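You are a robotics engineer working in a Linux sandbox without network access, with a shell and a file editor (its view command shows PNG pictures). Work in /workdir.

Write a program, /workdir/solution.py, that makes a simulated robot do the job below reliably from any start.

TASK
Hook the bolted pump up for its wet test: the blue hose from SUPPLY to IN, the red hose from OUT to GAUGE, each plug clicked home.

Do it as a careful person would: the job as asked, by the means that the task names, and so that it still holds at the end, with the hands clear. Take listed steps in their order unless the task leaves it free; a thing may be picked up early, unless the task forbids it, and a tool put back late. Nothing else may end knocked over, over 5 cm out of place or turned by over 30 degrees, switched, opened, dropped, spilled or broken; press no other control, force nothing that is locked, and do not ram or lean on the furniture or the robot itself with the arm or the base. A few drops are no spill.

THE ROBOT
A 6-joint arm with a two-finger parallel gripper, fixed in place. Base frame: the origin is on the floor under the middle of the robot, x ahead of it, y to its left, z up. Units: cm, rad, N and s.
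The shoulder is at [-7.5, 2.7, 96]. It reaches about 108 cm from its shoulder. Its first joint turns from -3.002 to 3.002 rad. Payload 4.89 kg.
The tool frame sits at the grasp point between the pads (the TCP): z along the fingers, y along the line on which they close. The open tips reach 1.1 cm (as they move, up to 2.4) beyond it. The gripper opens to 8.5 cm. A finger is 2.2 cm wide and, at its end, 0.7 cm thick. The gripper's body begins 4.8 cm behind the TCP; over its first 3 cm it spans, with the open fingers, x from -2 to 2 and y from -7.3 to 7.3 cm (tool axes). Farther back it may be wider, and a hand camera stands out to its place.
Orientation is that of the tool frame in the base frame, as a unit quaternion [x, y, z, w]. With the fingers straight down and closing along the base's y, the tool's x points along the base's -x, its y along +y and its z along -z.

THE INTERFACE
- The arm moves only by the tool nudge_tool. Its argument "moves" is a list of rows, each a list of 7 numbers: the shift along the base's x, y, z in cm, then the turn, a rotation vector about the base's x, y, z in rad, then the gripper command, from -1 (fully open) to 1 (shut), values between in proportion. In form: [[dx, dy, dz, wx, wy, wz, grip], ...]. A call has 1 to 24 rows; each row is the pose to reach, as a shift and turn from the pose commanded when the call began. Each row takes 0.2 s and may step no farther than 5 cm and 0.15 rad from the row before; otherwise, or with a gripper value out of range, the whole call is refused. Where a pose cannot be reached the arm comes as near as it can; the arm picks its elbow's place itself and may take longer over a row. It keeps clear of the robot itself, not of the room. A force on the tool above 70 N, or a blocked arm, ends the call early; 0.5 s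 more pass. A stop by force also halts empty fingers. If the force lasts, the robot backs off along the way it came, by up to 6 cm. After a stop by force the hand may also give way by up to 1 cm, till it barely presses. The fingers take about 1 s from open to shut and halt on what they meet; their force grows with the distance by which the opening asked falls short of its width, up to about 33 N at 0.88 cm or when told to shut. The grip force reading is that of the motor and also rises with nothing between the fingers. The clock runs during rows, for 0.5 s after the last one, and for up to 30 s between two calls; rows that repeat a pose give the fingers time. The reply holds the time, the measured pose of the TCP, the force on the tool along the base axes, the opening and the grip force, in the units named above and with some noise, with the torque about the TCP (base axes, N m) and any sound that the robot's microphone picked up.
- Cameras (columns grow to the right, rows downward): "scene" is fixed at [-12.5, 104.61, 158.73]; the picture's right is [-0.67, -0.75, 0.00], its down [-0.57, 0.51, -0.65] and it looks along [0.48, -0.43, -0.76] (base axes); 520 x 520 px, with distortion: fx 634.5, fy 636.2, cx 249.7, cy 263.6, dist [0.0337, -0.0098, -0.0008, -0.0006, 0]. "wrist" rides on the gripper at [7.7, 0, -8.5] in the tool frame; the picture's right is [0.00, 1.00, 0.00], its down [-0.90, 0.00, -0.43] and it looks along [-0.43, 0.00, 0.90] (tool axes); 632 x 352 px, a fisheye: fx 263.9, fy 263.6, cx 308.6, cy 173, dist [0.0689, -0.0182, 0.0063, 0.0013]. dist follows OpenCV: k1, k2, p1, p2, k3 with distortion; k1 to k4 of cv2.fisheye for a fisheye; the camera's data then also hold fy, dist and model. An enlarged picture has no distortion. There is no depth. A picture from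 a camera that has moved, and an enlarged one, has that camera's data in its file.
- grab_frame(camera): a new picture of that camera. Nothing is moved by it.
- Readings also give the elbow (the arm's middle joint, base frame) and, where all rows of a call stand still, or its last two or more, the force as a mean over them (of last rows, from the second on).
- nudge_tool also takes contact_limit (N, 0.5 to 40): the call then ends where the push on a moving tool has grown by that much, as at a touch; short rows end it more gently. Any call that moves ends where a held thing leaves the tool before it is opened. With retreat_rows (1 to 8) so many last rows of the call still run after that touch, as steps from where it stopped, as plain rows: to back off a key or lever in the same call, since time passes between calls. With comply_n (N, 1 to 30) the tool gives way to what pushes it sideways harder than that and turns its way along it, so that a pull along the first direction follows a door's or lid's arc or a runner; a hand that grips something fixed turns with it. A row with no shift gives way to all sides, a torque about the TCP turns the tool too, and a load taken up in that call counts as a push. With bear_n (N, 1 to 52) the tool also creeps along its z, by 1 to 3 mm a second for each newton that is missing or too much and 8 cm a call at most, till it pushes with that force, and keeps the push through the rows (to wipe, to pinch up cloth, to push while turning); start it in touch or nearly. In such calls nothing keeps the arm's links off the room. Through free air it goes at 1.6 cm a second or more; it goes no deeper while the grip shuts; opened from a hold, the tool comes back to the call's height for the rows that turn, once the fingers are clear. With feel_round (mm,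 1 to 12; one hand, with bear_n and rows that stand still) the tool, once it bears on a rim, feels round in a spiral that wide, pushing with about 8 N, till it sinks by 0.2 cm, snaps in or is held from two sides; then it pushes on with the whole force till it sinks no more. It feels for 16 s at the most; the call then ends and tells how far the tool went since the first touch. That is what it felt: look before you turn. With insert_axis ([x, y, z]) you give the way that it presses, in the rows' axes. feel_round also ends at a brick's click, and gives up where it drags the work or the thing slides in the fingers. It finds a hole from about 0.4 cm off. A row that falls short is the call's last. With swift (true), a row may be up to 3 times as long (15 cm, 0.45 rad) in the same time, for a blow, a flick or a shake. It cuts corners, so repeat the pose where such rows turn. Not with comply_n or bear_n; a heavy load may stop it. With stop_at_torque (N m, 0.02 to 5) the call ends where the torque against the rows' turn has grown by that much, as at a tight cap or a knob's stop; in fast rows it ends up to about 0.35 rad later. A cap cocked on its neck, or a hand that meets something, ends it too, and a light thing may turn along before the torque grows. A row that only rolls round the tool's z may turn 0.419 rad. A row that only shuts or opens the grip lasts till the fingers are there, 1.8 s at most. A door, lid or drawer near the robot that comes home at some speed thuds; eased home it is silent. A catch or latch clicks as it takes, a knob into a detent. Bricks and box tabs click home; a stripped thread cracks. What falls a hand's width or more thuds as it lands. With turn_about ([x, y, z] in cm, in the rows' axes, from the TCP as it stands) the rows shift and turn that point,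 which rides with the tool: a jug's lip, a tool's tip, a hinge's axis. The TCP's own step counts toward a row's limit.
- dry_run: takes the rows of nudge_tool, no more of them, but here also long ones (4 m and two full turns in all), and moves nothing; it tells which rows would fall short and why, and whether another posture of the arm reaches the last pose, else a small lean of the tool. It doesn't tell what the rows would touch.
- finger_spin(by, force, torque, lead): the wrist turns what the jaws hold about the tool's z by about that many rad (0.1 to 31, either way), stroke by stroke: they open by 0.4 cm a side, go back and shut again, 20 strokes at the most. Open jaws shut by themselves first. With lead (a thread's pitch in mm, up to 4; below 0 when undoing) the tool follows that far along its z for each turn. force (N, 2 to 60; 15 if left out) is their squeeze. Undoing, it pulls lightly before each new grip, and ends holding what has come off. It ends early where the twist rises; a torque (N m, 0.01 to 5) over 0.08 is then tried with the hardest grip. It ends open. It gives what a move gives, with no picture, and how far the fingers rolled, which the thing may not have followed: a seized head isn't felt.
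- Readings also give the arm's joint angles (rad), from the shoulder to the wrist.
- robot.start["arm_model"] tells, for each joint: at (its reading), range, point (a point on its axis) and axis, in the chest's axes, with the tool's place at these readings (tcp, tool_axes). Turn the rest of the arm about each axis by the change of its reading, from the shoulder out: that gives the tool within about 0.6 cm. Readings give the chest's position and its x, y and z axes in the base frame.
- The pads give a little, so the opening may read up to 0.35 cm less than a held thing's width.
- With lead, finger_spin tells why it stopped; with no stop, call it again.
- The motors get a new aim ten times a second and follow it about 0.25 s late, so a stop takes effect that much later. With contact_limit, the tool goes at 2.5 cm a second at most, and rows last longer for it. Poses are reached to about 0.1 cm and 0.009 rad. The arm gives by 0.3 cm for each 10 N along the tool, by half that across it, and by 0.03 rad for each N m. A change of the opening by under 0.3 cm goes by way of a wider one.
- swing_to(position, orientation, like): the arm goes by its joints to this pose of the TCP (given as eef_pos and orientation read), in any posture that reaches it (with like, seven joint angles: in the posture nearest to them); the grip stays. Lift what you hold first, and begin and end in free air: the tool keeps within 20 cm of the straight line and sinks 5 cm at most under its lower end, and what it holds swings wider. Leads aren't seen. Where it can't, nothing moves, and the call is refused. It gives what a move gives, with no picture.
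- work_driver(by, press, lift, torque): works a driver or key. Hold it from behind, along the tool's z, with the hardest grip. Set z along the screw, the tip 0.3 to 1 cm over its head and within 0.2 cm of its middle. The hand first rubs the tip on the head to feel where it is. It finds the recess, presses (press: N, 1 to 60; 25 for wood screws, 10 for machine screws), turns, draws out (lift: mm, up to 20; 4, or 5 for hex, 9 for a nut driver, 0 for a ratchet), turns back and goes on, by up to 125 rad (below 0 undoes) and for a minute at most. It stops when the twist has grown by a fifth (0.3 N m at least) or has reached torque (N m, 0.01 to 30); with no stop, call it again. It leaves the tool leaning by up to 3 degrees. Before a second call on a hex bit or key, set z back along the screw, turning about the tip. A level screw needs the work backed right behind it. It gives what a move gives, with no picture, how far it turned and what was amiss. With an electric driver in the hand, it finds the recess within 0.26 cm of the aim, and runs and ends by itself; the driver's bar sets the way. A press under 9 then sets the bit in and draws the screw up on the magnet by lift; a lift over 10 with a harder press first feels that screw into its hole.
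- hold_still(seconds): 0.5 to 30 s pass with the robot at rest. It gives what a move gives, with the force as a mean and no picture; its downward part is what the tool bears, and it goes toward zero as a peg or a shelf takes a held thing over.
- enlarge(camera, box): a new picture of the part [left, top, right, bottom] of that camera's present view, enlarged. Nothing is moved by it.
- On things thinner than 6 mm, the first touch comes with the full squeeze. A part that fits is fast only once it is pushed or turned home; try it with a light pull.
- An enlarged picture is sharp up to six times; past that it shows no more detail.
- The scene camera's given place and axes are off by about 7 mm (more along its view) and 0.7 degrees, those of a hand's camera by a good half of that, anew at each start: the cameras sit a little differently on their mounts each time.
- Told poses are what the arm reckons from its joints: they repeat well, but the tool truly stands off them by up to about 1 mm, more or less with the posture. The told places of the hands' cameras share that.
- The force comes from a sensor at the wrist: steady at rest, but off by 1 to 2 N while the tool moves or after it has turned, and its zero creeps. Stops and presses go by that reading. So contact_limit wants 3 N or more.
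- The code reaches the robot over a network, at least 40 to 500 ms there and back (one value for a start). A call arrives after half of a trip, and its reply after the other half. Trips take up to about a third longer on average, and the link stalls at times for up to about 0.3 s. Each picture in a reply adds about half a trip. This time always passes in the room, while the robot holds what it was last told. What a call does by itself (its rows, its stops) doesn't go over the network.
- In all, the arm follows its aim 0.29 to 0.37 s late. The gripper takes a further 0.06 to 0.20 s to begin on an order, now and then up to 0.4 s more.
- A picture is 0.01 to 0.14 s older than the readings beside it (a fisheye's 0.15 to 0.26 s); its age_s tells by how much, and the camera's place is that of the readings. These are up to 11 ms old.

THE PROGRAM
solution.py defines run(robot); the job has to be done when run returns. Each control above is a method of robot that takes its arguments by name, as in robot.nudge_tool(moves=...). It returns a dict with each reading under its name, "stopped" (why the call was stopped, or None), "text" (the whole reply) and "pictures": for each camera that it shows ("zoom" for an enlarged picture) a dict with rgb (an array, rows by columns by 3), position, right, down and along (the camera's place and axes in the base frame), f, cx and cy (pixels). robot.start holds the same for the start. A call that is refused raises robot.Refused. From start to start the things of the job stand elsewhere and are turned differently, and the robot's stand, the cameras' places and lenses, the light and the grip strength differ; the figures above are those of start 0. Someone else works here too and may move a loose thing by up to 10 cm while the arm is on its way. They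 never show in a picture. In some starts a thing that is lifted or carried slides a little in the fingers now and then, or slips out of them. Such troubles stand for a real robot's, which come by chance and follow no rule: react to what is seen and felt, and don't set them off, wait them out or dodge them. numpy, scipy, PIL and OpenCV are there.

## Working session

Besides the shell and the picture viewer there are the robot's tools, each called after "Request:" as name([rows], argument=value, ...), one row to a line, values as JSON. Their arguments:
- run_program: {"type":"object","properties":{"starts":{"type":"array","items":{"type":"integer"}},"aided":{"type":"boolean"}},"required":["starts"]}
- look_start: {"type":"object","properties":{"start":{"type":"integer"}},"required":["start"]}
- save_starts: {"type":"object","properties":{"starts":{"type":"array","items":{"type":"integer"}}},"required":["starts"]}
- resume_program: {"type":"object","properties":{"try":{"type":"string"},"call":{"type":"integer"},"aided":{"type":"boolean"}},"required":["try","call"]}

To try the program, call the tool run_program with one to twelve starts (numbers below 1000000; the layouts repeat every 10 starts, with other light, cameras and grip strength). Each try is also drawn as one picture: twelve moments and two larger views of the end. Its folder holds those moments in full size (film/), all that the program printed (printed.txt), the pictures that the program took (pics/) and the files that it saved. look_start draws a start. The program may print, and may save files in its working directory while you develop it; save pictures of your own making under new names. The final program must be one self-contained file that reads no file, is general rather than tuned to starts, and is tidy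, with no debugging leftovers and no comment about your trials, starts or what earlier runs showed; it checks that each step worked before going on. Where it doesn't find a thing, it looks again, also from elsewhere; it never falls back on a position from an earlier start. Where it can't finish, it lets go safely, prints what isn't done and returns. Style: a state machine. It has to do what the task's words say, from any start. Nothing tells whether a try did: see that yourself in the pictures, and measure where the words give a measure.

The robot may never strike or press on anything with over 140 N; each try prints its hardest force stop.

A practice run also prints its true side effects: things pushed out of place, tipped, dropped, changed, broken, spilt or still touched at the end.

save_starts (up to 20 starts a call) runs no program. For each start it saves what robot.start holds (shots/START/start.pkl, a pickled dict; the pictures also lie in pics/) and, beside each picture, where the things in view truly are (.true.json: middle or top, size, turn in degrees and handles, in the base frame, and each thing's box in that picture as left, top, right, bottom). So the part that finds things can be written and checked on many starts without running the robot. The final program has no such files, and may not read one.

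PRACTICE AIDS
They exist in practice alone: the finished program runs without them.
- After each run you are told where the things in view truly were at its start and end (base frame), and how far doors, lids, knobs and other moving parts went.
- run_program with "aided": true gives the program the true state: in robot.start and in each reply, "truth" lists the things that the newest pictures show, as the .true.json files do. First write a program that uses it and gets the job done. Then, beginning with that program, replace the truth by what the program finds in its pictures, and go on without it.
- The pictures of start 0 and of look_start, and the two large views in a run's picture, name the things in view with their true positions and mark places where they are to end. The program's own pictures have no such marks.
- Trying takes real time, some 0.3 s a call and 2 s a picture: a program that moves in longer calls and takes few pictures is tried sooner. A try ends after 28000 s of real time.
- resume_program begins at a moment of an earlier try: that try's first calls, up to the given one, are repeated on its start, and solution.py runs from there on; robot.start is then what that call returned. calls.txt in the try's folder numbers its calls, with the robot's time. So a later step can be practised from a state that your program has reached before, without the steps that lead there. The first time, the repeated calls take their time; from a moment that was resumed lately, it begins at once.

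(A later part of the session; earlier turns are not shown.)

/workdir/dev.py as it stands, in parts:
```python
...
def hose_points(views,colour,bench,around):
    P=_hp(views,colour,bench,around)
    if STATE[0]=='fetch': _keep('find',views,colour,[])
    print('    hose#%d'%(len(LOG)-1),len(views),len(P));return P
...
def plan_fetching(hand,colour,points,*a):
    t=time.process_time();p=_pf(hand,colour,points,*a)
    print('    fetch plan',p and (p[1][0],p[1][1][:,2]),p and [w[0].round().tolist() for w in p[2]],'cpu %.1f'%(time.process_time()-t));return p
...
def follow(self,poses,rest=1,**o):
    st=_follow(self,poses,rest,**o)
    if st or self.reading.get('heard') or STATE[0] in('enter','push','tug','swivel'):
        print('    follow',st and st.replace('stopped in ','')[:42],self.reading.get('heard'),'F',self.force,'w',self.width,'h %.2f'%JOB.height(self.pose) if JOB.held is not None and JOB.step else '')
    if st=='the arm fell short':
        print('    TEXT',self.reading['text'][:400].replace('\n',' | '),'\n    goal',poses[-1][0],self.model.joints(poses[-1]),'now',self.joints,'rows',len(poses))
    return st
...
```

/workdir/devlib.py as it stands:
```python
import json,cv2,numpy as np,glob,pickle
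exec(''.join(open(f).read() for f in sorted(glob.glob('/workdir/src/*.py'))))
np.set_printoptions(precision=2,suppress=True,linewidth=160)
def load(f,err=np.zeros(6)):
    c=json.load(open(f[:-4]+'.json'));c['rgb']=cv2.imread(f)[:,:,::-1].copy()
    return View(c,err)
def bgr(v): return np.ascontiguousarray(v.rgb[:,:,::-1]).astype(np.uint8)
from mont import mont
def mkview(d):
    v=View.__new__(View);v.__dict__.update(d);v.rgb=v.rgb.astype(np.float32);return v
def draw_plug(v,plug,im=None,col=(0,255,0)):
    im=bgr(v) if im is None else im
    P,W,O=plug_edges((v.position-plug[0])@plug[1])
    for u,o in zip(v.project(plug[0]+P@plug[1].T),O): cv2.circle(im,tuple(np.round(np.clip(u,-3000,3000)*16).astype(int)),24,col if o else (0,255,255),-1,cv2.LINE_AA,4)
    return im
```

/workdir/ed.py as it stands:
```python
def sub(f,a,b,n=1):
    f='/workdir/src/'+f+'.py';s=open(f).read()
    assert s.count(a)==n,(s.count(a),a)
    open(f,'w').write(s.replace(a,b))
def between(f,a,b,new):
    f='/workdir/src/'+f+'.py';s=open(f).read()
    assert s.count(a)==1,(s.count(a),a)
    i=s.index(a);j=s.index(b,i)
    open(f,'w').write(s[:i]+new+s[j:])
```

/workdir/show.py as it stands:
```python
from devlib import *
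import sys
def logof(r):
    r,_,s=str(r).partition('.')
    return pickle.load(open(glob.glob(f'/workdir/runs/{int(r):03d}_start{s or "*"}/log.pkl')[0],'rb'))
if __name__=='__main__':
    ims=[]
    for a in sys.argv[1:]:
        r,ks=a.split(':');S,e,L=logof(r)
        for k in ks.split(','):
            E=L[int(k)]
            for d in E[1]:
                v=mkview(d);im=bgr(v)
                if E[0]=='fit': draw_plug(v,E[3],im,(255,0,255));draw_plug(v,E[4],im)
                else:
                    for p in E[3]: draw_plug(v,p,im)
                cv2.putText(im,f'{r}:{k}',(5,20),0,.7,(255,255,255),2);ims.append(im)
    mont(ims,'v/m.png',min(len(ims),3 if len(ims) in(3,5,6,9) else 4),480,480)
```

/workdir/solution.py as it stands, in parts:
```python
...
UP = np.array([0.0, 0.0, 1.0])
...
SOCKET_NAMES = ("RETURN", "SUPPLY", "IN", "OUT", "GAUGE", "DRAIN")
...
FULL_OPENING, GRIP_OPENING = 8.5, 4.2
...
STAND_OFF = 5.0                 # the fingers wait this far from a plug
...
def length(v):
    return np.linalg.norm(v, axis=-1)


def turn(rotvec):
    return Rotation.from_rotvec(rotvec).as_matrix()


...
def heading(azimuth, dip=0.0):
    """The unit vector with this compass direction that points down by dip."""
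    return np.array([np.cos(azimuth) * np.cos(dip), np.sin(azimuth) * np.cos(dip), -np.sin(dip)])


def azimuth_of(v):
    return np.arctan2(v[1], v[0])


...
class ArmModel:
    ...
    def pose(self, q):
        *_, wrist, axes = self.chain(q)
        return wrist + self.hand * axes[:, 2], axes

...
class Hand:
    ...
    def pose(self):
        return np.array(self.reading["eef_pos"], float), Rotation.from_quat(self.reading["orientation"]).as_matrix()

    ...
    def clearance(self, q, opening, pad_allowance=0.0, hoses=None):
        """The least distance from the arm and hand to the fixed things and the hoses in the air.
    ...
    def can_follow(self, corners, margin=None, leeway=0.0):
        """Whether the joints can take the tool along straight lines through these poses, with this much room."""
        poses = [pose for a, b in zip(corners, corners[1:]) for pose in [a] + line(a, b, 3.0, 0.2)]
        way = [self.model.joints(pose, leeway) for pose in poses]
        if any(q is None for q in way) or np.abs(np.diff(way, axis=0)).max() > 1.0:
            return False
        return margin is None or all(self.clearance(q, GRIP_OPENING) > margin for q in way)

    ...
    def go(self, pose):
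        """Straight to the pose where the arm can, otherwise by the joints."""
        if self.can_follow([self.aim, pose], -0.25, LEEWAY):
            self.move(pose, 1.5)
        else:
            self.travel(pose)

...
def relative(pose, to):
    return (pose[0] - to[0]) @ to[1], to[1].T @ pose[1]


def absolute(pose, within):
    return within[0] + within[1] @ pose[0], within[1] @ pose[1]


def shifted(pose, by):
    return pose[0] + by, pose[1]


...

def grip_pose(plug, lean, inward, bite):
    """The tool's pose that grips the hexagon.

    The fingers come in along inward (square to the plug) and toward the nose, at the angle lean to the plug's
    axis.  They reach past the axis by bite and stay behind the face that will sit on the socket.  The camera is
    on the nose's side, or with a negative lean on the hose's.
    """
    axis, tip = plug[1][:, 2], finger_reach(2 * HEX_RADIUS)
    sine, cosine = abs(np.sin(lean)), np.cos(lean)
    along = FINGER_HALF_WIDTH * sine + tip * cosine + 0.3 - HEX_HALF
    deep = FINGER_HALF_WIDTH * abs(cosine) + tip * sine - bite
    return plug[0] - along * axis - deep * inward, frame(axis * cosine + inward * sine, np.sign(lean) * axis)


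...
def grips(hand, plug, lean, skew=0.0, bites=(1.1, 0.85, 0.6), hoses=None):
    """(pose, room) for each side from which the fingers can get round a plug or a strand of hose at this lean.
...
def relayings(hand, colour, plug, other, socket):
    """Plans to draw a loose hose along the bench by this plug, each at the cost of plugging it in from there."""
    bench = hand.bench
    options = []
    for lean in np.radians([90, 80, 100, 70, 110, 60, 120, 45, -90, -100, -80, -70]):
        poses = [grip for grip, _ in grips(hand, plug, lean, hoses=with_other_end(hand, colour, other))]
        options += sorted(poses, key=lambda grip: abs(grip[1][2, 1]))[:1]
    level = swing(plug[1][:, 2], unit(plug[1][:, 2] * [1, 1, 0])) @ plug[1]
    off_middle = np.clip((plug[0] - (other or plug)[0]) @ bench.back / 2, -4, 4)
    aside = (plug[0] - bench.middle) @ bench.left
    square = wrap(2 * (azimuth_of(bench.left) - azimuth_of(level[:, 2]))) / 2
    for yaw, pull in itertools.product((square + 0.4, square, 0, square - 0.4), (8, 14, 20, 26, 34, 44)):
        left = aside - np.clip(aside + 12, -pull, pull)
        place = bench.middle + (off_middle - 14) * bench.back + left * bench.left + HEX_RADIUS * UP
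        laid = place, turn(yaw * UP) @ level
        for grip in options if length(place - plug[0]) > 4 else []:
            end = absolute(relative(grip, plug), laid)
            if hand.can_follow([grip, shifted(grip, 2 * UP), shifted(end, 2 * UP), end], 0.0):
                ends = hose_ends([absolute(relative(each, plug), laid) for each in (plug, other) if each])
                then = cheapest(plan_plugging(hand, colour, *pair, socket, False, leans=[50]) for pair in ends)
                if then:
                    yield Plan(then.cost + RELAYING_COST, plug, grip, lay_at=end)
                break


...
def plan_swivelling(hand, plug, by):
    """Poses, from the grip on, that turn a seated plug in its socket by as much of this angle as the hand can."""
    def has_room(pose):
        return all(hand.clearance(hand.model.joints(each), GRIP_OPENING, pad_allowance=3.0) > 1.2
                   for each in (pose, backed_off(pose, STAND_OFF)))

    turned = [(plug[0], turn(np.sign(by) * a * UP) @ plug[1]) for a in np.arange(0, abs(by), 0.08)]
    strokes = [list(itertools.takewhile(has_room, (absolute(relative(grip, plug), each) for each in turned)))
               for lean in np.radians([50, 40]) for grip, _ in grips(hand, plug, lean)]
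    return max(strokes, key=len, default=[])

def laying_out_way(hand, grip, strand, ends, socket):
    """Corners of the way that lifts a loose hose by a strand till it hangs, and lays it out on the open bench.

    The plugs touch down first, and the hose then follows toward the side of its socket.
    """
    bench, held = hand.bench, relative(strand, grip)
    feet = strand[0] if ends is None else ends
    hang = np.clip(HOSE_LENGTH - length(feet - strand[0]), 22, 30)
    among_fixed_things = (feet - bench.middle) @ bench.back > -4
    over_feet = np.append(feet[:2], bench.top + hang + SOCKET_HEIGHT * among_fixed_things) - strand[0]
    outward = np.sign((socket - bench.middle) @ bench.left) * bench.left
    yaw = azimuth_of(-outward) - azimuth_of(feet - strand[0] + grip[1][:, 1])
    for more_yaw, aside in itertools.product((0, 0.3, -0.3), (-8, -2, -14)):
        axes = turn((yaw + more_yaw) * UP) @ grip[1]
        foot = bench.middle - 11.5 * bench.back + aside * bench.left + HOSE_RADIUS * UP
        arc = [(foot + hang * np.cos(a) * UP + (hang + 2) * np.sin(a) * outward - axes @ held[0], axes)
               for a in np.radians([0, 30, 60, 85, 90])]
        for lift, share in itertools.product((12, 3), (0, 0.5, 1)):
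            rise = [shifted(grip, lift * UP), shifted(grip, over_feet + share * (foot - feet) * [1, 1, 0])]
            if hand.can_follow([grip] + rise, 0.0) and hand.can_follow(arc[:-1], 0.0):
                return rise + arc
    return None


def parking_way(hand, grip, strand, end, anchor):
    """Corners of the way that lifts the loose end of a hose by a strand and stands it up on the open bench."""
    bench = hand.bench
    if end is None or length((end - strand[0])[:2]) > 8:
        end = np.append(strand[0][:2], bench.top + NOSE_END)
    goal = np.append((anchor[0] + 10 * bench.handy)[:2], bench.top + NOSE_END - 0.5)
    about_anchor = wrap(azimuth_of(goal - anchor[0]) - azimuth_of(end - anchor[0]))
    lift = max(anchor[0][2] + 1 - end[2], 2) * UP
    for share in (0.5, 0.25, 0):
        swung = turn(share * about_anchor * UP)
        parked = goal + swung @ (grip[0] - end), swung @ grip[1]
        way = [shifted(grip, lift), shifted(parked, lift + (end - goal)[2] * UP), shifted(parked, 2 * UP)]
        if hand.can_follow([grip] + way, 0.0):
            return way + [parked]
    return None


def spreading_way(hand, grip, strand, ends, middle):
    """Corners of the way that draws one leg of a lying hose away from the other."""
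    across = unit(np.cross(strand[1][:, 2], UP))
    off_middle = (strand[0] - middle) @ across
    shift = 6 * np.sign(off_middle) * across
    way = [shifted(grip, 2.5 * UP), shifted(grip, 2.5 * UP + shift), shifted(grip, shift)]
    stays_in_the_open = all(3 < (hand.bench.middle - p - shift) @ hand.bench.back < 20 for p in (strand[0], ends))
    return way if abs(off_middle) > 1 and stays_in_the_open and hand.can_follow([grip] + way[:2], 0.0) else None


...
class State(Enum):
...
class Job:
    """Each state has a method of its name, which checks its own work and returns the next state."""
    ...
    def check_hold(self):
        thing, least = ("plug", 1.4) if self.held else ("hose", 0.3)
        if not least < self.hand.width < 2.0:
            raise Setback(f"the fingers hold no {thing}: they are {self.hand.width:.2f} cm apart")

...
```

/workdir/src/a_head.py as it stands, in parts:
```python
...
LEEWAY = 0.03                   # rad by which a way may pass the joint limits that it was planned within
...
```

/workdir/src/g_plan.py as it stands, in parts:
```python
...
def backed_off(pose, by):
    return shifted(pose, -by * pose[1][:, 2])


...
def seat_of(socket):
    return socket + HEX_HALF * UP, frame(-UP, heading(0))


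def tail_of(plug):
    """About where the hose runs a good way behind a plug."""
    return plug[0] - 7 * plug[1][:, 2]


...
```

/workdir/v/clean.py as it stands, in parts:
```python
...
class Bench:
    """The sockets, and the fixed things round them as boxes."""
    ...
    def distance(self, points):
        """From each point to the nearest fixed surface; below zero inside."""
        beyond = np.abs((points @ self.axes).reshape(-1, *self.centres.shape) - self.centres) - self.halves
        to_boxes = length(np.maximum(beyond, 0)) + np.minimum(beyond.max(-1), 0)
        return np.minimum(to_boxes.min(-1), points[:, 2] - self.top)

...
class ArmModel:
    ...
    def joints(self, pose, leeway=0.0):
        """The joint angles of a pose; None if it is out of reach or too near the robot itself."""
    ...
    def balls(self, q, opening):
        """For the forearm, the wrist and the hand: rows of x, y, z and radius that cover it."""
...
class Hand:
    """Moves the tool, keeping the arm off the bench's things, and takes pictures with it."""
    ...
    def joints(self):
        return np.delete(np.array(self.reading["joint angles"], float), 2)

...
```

View /workdir/v/m.png

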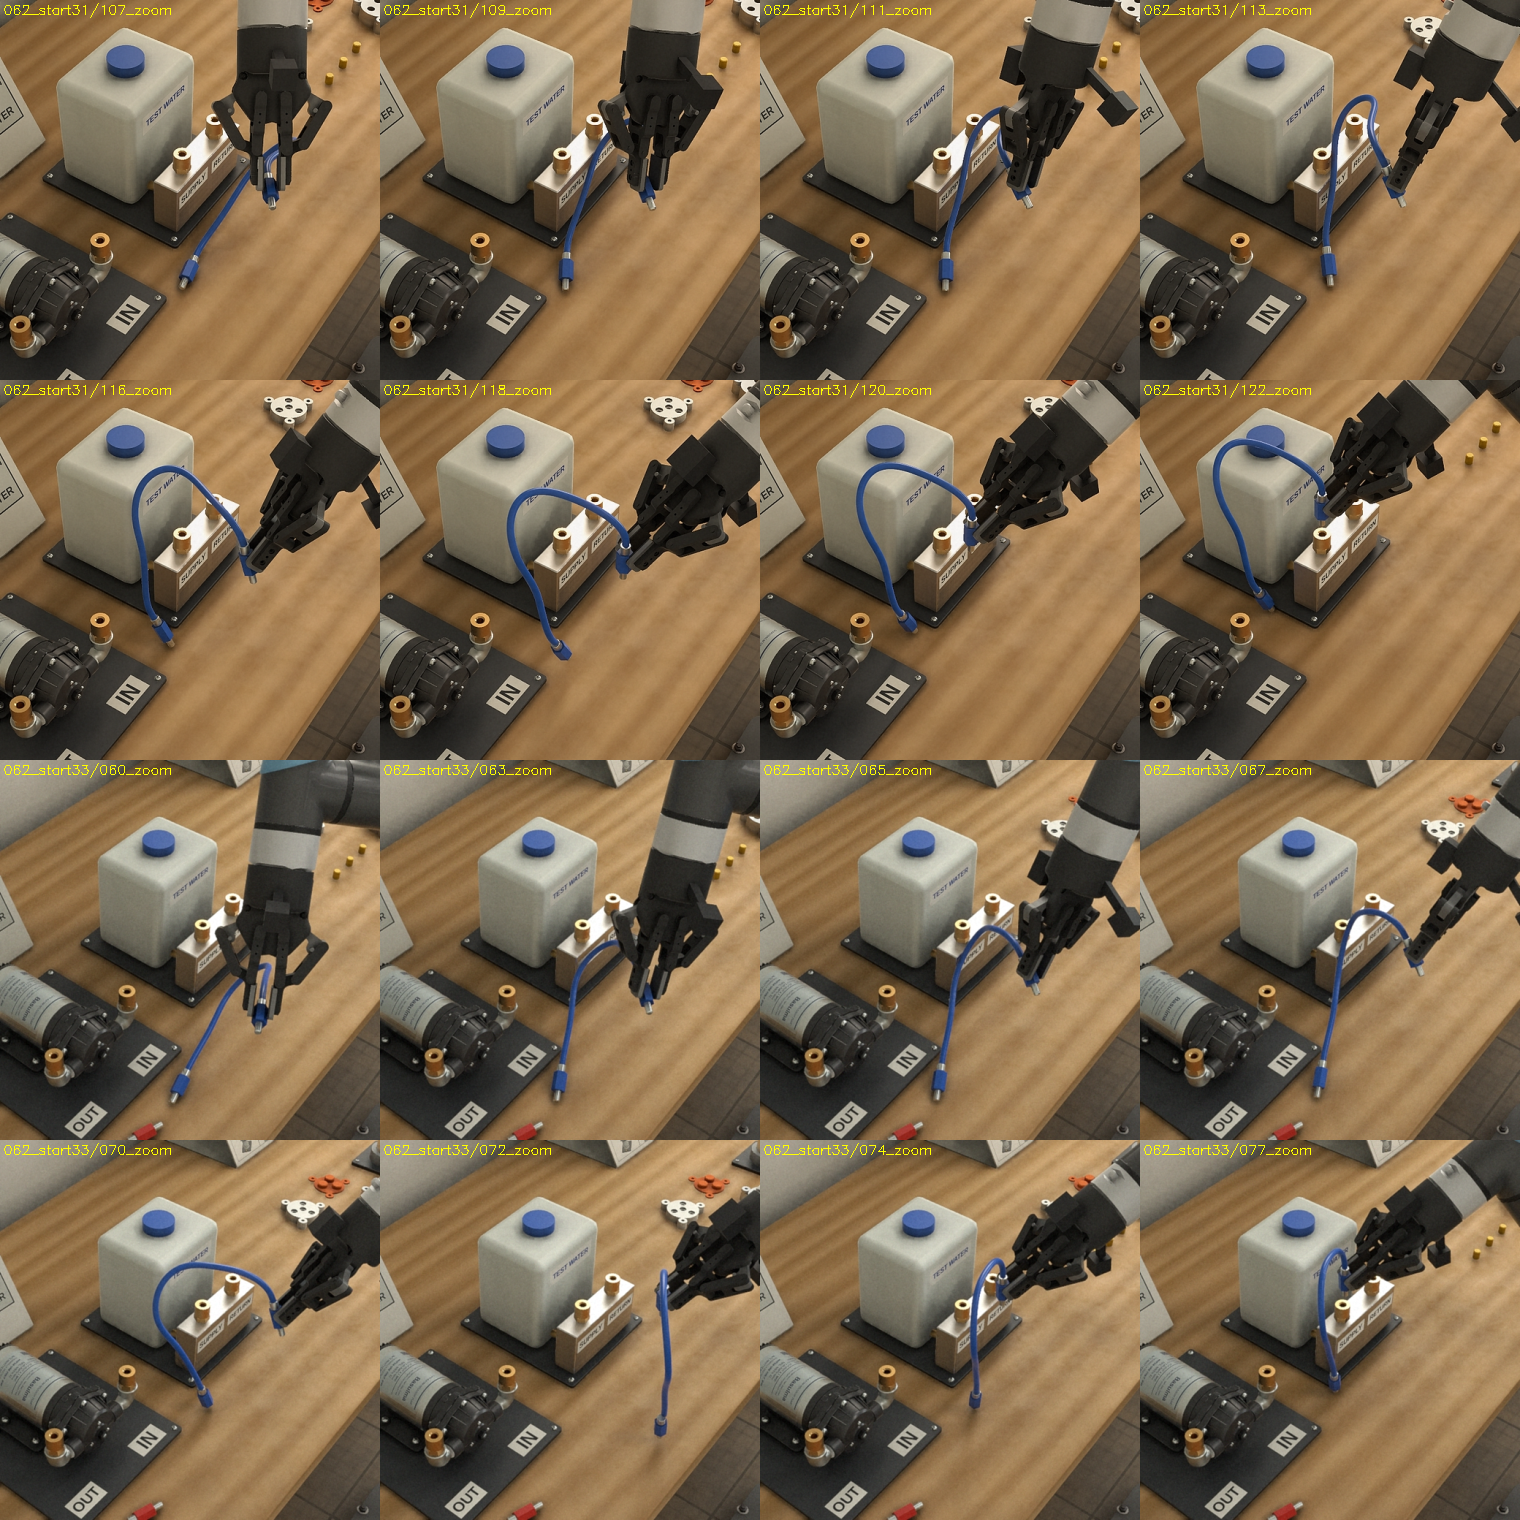

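```bash
cd /workdir && cat > t37.py <<'E'
from show import *
S,e,L=logof('61.31')
st=pickle.load(open('shots/31/start.pkl','rb'))
class Rb: start=st
h=Hand(Rb);h.bench=Bench(S);h.mount_error=e
V=[mkview(d) for d in L[22][1]]
anchor=seat_of(S['SUPPLY']);pl=L[21][3][1]
P=hose_points(V,'blue',h.bench,tail_of(pl))
hoses,grip,way=plan_fetching(h,'blue',P,anchor,S['IN'],1)
print(grip,way[-1])
for b in range(6):
    q=h.model.joints(backed_off(way[-1],b),LEEWAY);B=np.vstack(h.model.balls(q,4.2));d=h.bench.distance(B[:,:3])-B[:,3]
    print(b,q,d.min(),B[d.argmin()],d.argmin())
E
python t37.py; python show.py 61.31:7,18,25,29
```

```text
(array([32.76, 41.52, 82.71]), array([[-0.1 , -0.99,  0.14],
       [-0.24, -0.11, -0.96],
       [ 0.97, -0.13, -0.23]])) (array([34.01, 46.3 , 82.21]), array([[-0.15, -0.98, -0.1 ],
       [-0.21,  0.13, -0.97],
       [ 0.97, -0.13, -0.23]]))
0 [0.98 1.09 0.96 0.74 2.04 0.01] -1.0561046980407098 [39.24 53.45 84.59  1.7 ] 45
1 [0.99 1.11 0.91 0.71 2.04 0.01] -1.1551814142326193 [39.34 54.42 84.82  1.7 ] 45
2 [0.99 1.14 0.86 0.68 2.03 0.02] -1.1987632819101448 [39.42 52.94 84.51  1.7 ] 44
3 [1.   1.16 0.8  0.64 2.02 0.02] -1.3367072167408238 [39.52 53.91 84.73  1.7 ] 44
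4 [1.01 1.19 0.74 0.61 2.02 0.02] -1.4126806411689634 [39.62 54.88 84.96  1.7 ] 44
5 [1.01 1.22 0.67 0.57 2.01 0.02] -0.8928591877318807 [39.72 55.85 85.19  1.7 ] 44
```

View /workdir/v/m.png

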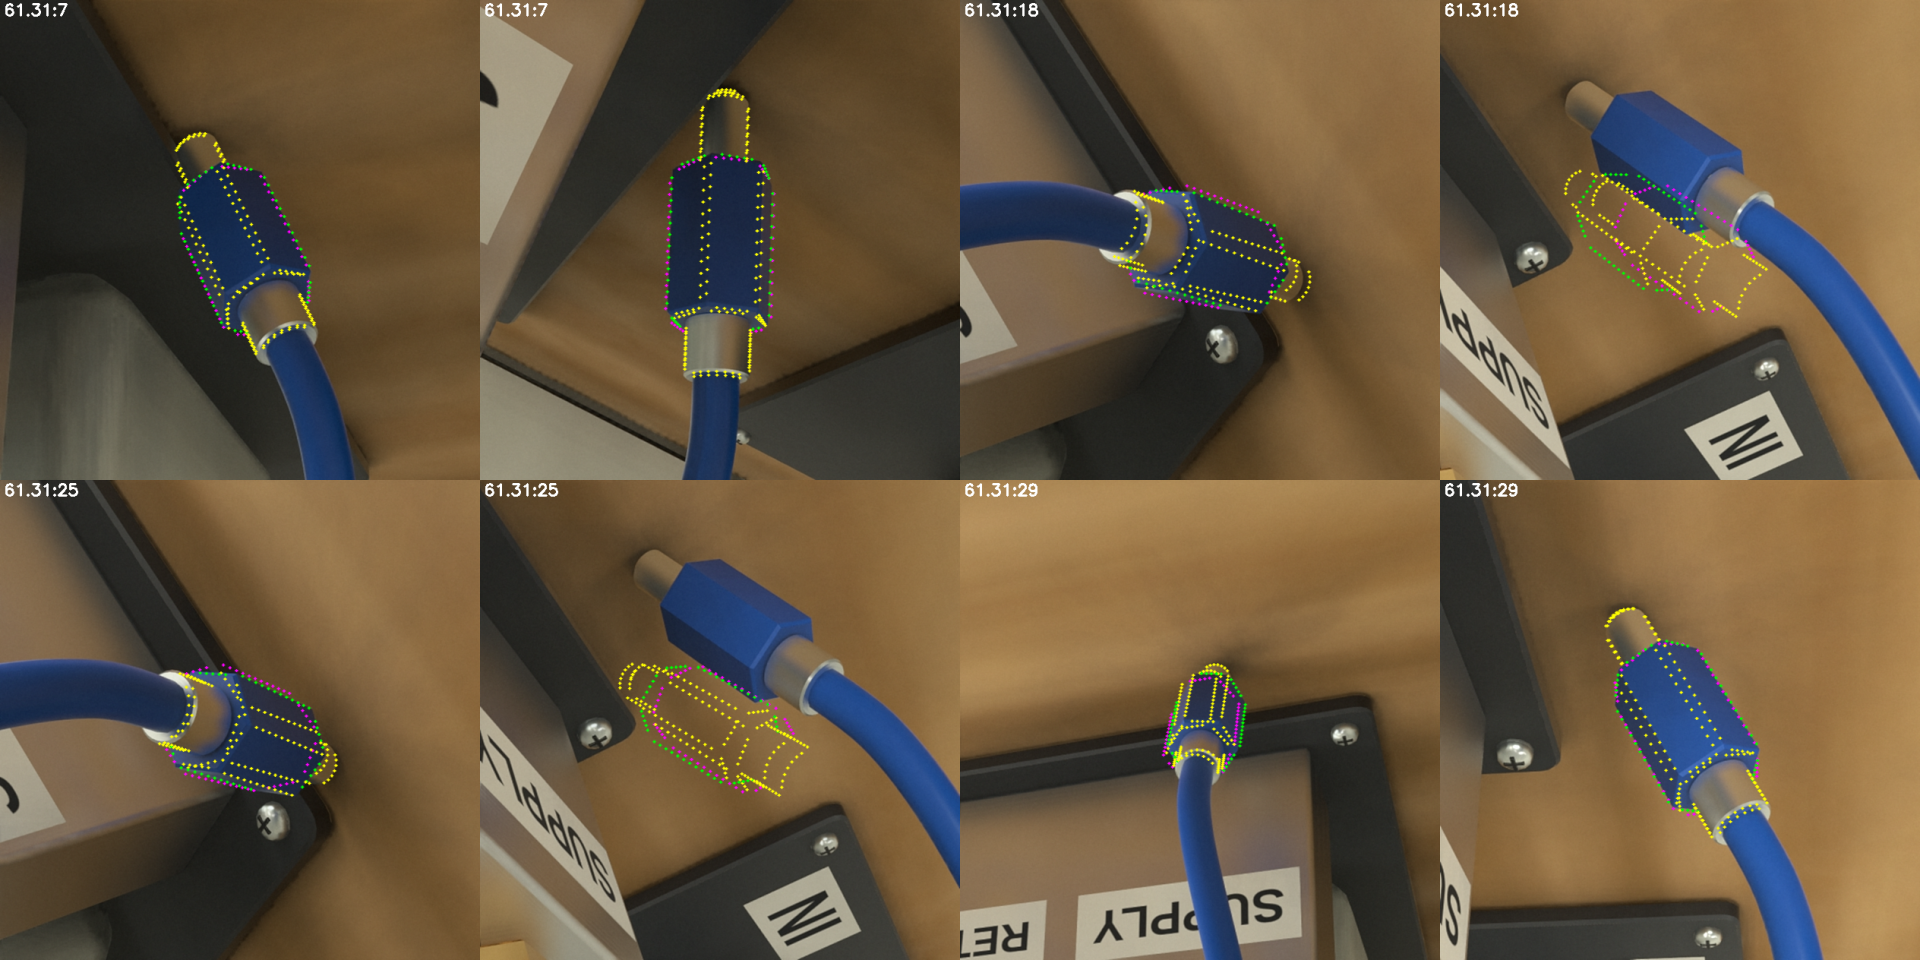

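```bash
cd /workdir && python - <<'E'
from ed import *
sub('g_plan','''    def has_room(pose):
        return all(hand.clearance(hand.model.joints(each), GRIP_OPENING, pad_allowance=3.0) > 1.2
                   for each in (pose, backed_off(pose, STAND_OFF)))

    turned = [(plug[0], turn(np.sign(by) * a * UP) @ plug[1]) for a in np.arange(0, abs(by), 0.08)]
    strokes = [list(itertools.takewhile(has_room, (absolute(relative(grip, plug), each) for each in turned)))
               for lean in np.radians([50, 40]) for grip, _ in grips(hand, plug, lean)]
''','''    def stroke(grip):
        poses = (turned_about(grip, plug[0], np.sign(by) * a * UP) for a in np.arange(0, abs(by), 0.08))
        return list(itertools.takewhile(lambda pose: can_let_go(hand, pose, 1.2), poses))

    strokes = [stroke(grip) for lean in np.radians([50, 40]) for grip, _ in grips(hand, plug, lean)]
''')
sub('g_plan','''def grip_pose(''','''def turned_about(pose, point, rotvec):
    return point + turn(rotvec) @ (pose[0] - point), turn(rotvec) @ pose[1]


def can_let_go(hand, pose, room=0.0):
    """Whether the hand has this much room to open its fingers at the pose and to draw back from it."""
    return all(hand.clearance(hand.model.joints(backed_off(pose, by)), GRIP_OPENING, pad_allowance=3.0) > room
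               for by in (0, STAND_OFF / 2, STAND_OFF))


def grip_pose(''')
sub('g_plan','''            if hand.can_follow([grip, shifted(grip, 2 * UP), shifted(end, 2 * UP), end], 0.0):''','''            if hand.can_follow([grip, shifted(grip, 2 * UP), shifted(end, 2 * UP), end], 0.0) and can_let_go(hand, end):''')
sub('g_plan','''            if hand.can_follow([grip] + rise, 0.0) and hand.can_follow(arc[:-1], 0.0):''','''            if hand.can_follow([grip] + rise, 0.0) and hand.can_follow(arc[:-1], 0.0) and can_let_go(hand, arc[-1]):''')
sub('g_plan','''        if hand.can_follow([grip] + way, 0.0):
            return way + [parked]''','''        if hand.can_follow([grip] + way, 0.0) and can_let_go(hand, parked):
            return way + [parked]''')
sub('g_plan','''    return way if abs(off_middle) > 1 and stays_in_the_open and hand.can_follow([grip] + way[:2], 0.0) else None''','''    has_room = hand.can_follow([grip] + way[:2], 0.0) and can_let_go(hand, way[-1])
    return way if abs(off_middle) > 1 and stays_in_the_open and has_room else None''')
E
cat > lean.py <<'E'
def bring(self,corners):
    h=self.hand
    def tr(tag):
        h.follow([h.aim],rest=3)
        r=self.robot.grab_frame(camera='scene');T=r['truth'];T=T['things'] if isinstance(T,dict) else T
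        r=self.robot.grab_frame(camera='wrist');U=r['truth'];T=T+(U['things'] if isinstance(U,dict) else U)
        c=absolute(self.held,h.pose)[0];P=[np.array(t['centre'])-c for t in T if 'blue hose plug' in t['name']];p=max(P,key=length)
        print(tag,c.round(1),'az %.0f r %.1f z %.1f'%(np.degrees(azimuth_of(p))%360,length(p[:2]),p[2]+c[2]))
    for c in corners[:-1]: h.go(c);self.trail.append(c);self.check_hold()
    up=corners[-2];tr('up');self.robot.hold_still(seconds=3);tr('wait')
    for a in(0.1,0.2,0.35):
        p=turned_about(up,absolute(self.held,up)[0],a*np.cross(UP,heading(np.radians(160))))
        ok=h.can_follow([up,p],0.0)
        if ok: h.go(p);tr('lean %.2f'%a);h.go(up);tr('up')
        else: print('cannot',a)
    h.go(corners[-1]);tr('hover')
Job.bring=bring
def align(self):
    self.seated=set(SOCKET_NAMES);return State.END
Job.align=align
E
cat src/*.py dev.py lean.py > solution.py
```

```text
(no output)
```

Request:
run_program(starts=[51,11,64,63], aided=true)

```text
start 51: the program ran to its end; ended at 124 s after 84 calls; force stops 0; side effects: wt blue a is still touched; picture: runs/063_start51/film.png
truly, at the start (base frame, cm): blue test hose middle [34.0, 33.1, 74.5]; blue hose plug middle [27.3, 40.8, 74.8], turned 48.0 degrees; blue hose plug middle [33.8, 45.5, 74.8], turned 50.0 degrees; red test hose middle [22.1, 74.0, 74.5]; red hose plug middle [22.8, 62.5, 74.8], turned 34.0 degrees; red hose plug middle [30.1, 65.7, 74.8], turned 34.0 degrees
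truly, at the end (base frame, cm): blue test hose middle [46.5, 43.1, 91.4]; blue hose plug middle [40.9, 37.2, 88.9], turned 58.0 degrees; red test hose middle [22.1, 74.0, 74.5]; red hose plug middle [22.8, 62.5, 74.8], turned 34.0 degrees; red hose plug middle [30.1, 65.7, 74.8], turned 34.0 degrees; hook-up chart middle [74.7, 57.4, 87.3], turned -92.0 degrees
up [28.9 43.2 92.1] az 42 r 7.4 z 78.2
wait [28.9 43.2 92.1] az 44 r 7.6 z 77.9
lean 0.10 [28.9 43.2 92.2] az 44 r 7.6 z 77.9
up [29.  43.2 92.1] az 44 r 7.6 z 77.9
lean 0.20 [29.  43.2 92.2] az 86 r 6.5 z 80.2
up [29.  43.2 92.2] az 45 r 7.6 z 78.1
lean 0.35 [28.9 43.2 92.2] az 130 r 7.5 z 80.0
up [28.9 43.2 92.2] az 44 r 7.7 z 78.3
hover [41.  37.2 89.2] az 62 r 7.9 z 76.4

start 11: the program ran to its end; ended at 127 s after 82 calls; force stops 0; side effects: wt blue a is still touched; picture: runs/063_start11/film.png
truly, at the start (base frame, cm): blue test hose middle [34.0, 33.1, 74.5]; blue hose plug middle [27.3, 40.8, 74.8], turned 48.0 degrees; blue hose plug middle [33.8, 45.5, 74.8], turned 50.0 degrees; red test hose middle [22.1, 74.0, 74.5]; red hose plug middle [22.8, 62.5, 74.8], turned 34.0 degrees; red hose plug middle [30.1, 65.7, 74.8], turned 34.0 degrees; piston middle [37.0, 2.4, 74.8], turned -90.0 degrees; piston middle [37.0, -2.3, 74.8], turned -90.0 degrees
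truly, at the end (base frame, cm): blue test hose middle [46.1, 43.2, 91.4]; blue hose plug middle [40.9, 37.2, 88.8], turned 59.0 degrees; blue hose plug middle [44.8, 44.2, 76.4], turned 1.0 degrees; red test hose middle [22.1, 74.0, 74.5]; red hose plug middle [22.8, 62.5, 74.8], turned 34.0 degrees; red hose plug middle [30.1, 65.7, 74.8], turned 34.0 degrees; piston middle [37.0, 2.4, 74.8], turned -90.0 degrees; hook-up chart middle [74.7, 57.4, 87.3], turned -92.0 degrees; piston middle [37.0, -2.3, 74.8], turned -90.0 degrees; wobble plate middle [28.0, -4.0, 74.6], turned -90.0 degrees
up [29.  43.3 92.1] az 44 r 7.7 z 78.4
wait [29.  43.3 92.1] az 45 r 7.4 z 78.4
lean 0.10 [29.  43.3 92. ] az 65 r 6.7 z 79.7
up [28.9 43.3 92.1] az 48 r 7.3 z 78.6
lean 0.20 [28.9 43.3 92.1] az 96 r 6.6 z 80.5
up [28.9 43.3 92.1] az 50 r 7.5 z 78.7
lean 0.35 [28.9 43.3 92. ] az 144 r 8.1 z 79.5
up [28.9 43.3 92.1] az 52 r 7.3 z 79.0
hover [40.9 37.3 89. ] az 61 r 7.9 z 76.4

start 64: the program ran to its end; ended at 135 s after 84 calls; force stops 0; side effects: wt blue a is still touched; picture: runs/063_start64/film.png
truly, at the start (base frame, cm): blue test hose middle [31.1, 32.8, 74.5]; blue hose plug middle [26.9, 43.6, 74.8], turned 11.0 degrees; blue hose plug middle [34.9, 43.8, 74.8], turned 12.0 degrees; red test hose middle [28.7, 77.5, 74.5]; red hose plug middle [23.6, 67.1, 74.8], turned 4.0 degrees; red hose plug middle [31.5, 66.2, 74.8], turned 4.0 degrees; piston middle [37.0, 2.4, 74.8], turned -90.0 degrees; piston middle [37.0, -2.3, 74.8], turned -90.0 degrees
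truly, at the end (base frame, cm): blue test hose middle [36.0, 44.2, 91.7]; blue hose plug middle [41.1, 37.4, 88.9], turned 54.0 degrees; blue hose plug middle [35.4, 43.9, 76.5], turned 42.0 degrees; red test hose middle [28.7, 77.5, 74.5]; red hose plug middle [23.6, 67.1, 74.8], turned 4.0 degrees; red hose plug middle [31.5, 66.2, 74.8], turned 4.0 degrees
up [29.1 40.4 92. ] az 121 r 9.3 z 77.3
wait [29.1 40.4 92. ] az 123 r 7.8 z 77.4
lean 0.10 [29.1 40.4 92. ] az 123 r 7.8 z 77.4
up [29.2 40.4 92. ] az 123 r 7.8 z 77.4
lean 0.20 [29.1 40.4 92. ] az 136 r 8.5 z 76.5
up [29.1 40.4 92. ] az 123 r 7.9 z 77.4
lean 0.35 [29.1 40.4 92. ] az 135 r 8.6 z 76.5
up [29.1 40.4 92. ] az 125 r 7.8 z 77.4
hover [41.2 37.4 89. ] az 131 r 8.7 z 76.5

start 63: the program ran to its end; ended at 153 s after 87 calls; force stops 0; side effects: wt blue a is still touched; picture: runs/063_start63/film.png
truly, at the start (base frame, cm): blue test hose middle [31.6, 48.8, 74.5]; blue hose plug middle [23.0, 56.7, 74.8], turned 37.0 degrees; blue hose plug middle [30.1, 60.3, 74.8], turned 38.0 degrees; red test hose middle [29.5, 80.7, 74.5]; red hose plug middle [22.3, 71.6, 74.8], turned -8.0 degrees; red hose plug middle [29.9, 69.1, 74.8], turned -8.0 degrees
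truly, at the end (base frame, cm): blue test hose middle [35.8, 48.6, 91.5]; blue hose plug middle [41.0, 42.2, 88.9], turned 59.0 degrees; blue hose plug middle [36.8, 48.1, 76.5], turned 46.0 degrees; red test hose middle [29.5, 80.7, 74.5]; red hose plug middle [22.3, 71.6, 74.8], turned -8.0 degrees; red hose plug middle [29.9, 69.1, 74.8], turned -8.0 degrees
up [29.  42.3 92.2] az 130 r 8.4 z 77.2
wait [29.  42.3 92.2] az 133 r 7.8 z 77.3
lean 0.10 [29.  42.3 92.2] az 133 r 7.8 z 77.3
up [29.1 42.3 92.2] az 133 r 7.9 z 77.3
lean 0.20 [29.  42.3 92.2] az 141 r 8.4 z 76.5
up [29.1 42.3 92.2] az 134 r 7.7 z 77.3
lean 0.35 [29.  42.3 92.2] az 139 r 8.2 z 76.4
up [29.1 42.3 92.2] az 133 r 7.7 z 77.4
hover [41.  42.3 89.1] az 126 r 7.2 z 76.5
```

```bash
cd /workdir && python - <<'E'
s=open('lean.py').read()
a=s.index("    for a in(0.1");b=s.index("    h.go(corners[-1])")
s=s[:a]+'''    up=shifted(up,[0,12,22]);h.go(shifted(corners[-2],[0,0,8]));h.go(up);tr('high')
    for az,a in((160,.8),(220,.8),(100,.6),(280,.8),(340,.6)):
        p=turned_about(up,absolute(self.held,up)[0],a*np.cross(UP,heading(np.radians(az))))
        ok=h.can_follow([up,p],0.0)
        if ok: h.go(p);tr('lean %d'%az);h.go(up);self.robot.hold_still(seconds=2);tr('up')
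        else: print('cannot',az)
    h.go(shifted(corners[-2],[0,0,8]));h.go(corners[-2])
'''+s[b:]
open('lean2.py','w').write(s)
E
cat src/*.py dev.py lean2.py > solution.py
```

```text
(no output)
```

Request:
run_program(starts=[11,64], aided=true)

```text
start 11: the program ran to its end; ended at 176 s after 110 calls; force stops 0; side effects: wt blue a is still touched; wt blue hose is still touched; picture: runs/064_start11/film.png
truly, at the start (base frame, cm): blue test hose middle [34.0, 33.1, 74.5]; blue hose plug middle [27.3, 40.8, 74.8], turned 48.0 degrees; blue hose plug middle [33.8, 45.5, 74.8], turned 50.0 degrees; red test hose middle [22.1, 74.0, 74.5]; red hose plug middle [22.8, 62.5, 74.8], turned 34.0 degrees; red hose plug middle [30.1, 65.7, 74.8], turned 34.0 degrees; piston middle [37.0, 2.4, 74.8], turned -90.0 degrees; piston middle [37.0, -2.3, 74.8], turned -90.0 degrees
truly, at the end (base frame, cm): blue test hose middle [35.8, 33.4, 94.5]; blue hose plug middle [40.9, 37.3, 88.9], turned 59.0 degrees; blue hose plug middle [34.8, 32.8, 80.1], turned 104.0 degrees; red test hose middle [22.1, 74.0, 74.5]; red hose plug middle [22.8, 62.5, 74.8], turned 34.0 degrees; red hose plug middle [30.1, 65.7, 74.8], turned 34.0 degrees; piston middle [37.0, -2.3, 74.8], turned -90.0 degrees; hook-up chart middle [74.7, 57.4, 87.3], turned -92.0 degrees; wobble plate middle [28.0, -4.0, 74.6], turned -90.0 degrees
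up [28.9 43.3 92. ] az 46 r 7.8 z 78.3
wait [28.9 43.3 92. ] az 45 r 7.3 z 78.4
high [ 29.   55.3 114. ] az 45 r 7.4 z 100.2
lean 160 [ 28.9  55.3 114. ] az 154 r 10.7 z 96.2
up [ 28.9  55.3 114.1] az 52 r 7.2 z 100.8
lean 220 [ 28.9  55.3 114.1] az 198 r 10.8 z 96.6
up [ 28.9  55.3 114. ] az 212 r 7.9 z 105.4
lean 100 [ 29.   55.3 114.1] az 204 r 7.7 z 106.6
up [ 28.9  55.2 114. ] az 212 r 7.9 z 105.4
lean 280 [ 28.9  55.3 114. ] az 222 r 8.4 z 100.9
up [ 29.   55.3 114. ] az 217 r 7.8 z 105.2
lean 340 [ 29.   55.3 114.1] az 229 r 7.6 z 107.6
up [ 28.9  55.3 114. ] az 217 r 7.6 z 105.1
hover [40.9 37.3 89. ] az 217 r 7.7 z 80.1

start 64: the program ran to its end; ended at 182 s after 112 calls; force stops 0; side effects: wt blue a is still touched; picture: runs/064_start64/film.png
truly, at the start (base frame, cm): blue test hose middle [31.1, 32.8, 74.5]; blue hose plug middle [26.9, 43.6, 74.8], turned 11.0 degrees; blue hose plug middle [34.9, 43.8, 74.8], turned 12.0 degrees; red test hose middle [28.7, 77.5, 74.5]; red hose plug middle [23.6, 67.1, 74.8], turned 4.0 degrees; red hose plug middle [31.5, 66.2, 74.8], turned 4.0 degrees; piston middle [37.0, 2.4, 74.8], turned -90.0 degrees; piston middle [37.0, -2.3, 74.8], turned -90.0 degrees
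truly, at the end (base frame, cm): blue test hose middle [36.4, 44.6, 91.7]; blue hose plug middle [41.1, 37.3, 88.9], turned 59.0 degrees; blue hose plug middle [35.7, 44.6, 76.5], turned 41.0 degrees; red test hose middle [28.7, 77.5, 74.5]; red hose plug middle [23.6, 67.1, 74.8], turned 4.0 degrees; red hose plug middle [31.5, 66.2, 74.8], turned 4.0 degrees
up [29.1 43.3 92. ] az 128 r 9.8 z 77.2
wait [29.1 43.3 92. ] az 128 r 7.9 z 77.3
high [ 29.1  55.4 114. ] az 128 r 7.8 z 99.3
lean 160 [ 29.1  55.3 114. ] az 152 r 9.6 z 91.9
up [ 29.1  55.4 114. ] az 133 r 7.8 z 99.3
lean 220 [ 29.1  55.4 114. ] az 205 r 9.2 z 92.5
up [ 29.1  55.3 114. ] az 139 r 7.8 z 99.3
lean 100 [ 29.1  55.4 114. ] az 114 r 9.8 z 93.7
up [ 29.1  55.4 114. ] az 133 r 7.8 z 99.3
lean 280 [ 29.1  55.3 114. ] az 224 r 9.4 z 96.3
up [ 29.1  55.3 114. ] az 141 r 7.9 z 99.3
lean 340 [ 29.1  55.4 114. ] az 26 r 12.2 z 94.1
up [ 29.1  55.4 114.1] az 123 r 8.3 z 99.2
hover [41.1 37.4 89. ] az 127 r 9.0 z 76.5
```

```bash
cd /workdir && cat src/*.py dev.py > solution.py && python -c "import solution" && awk 'length>120' src/*.py
```

```text
(no output)
```

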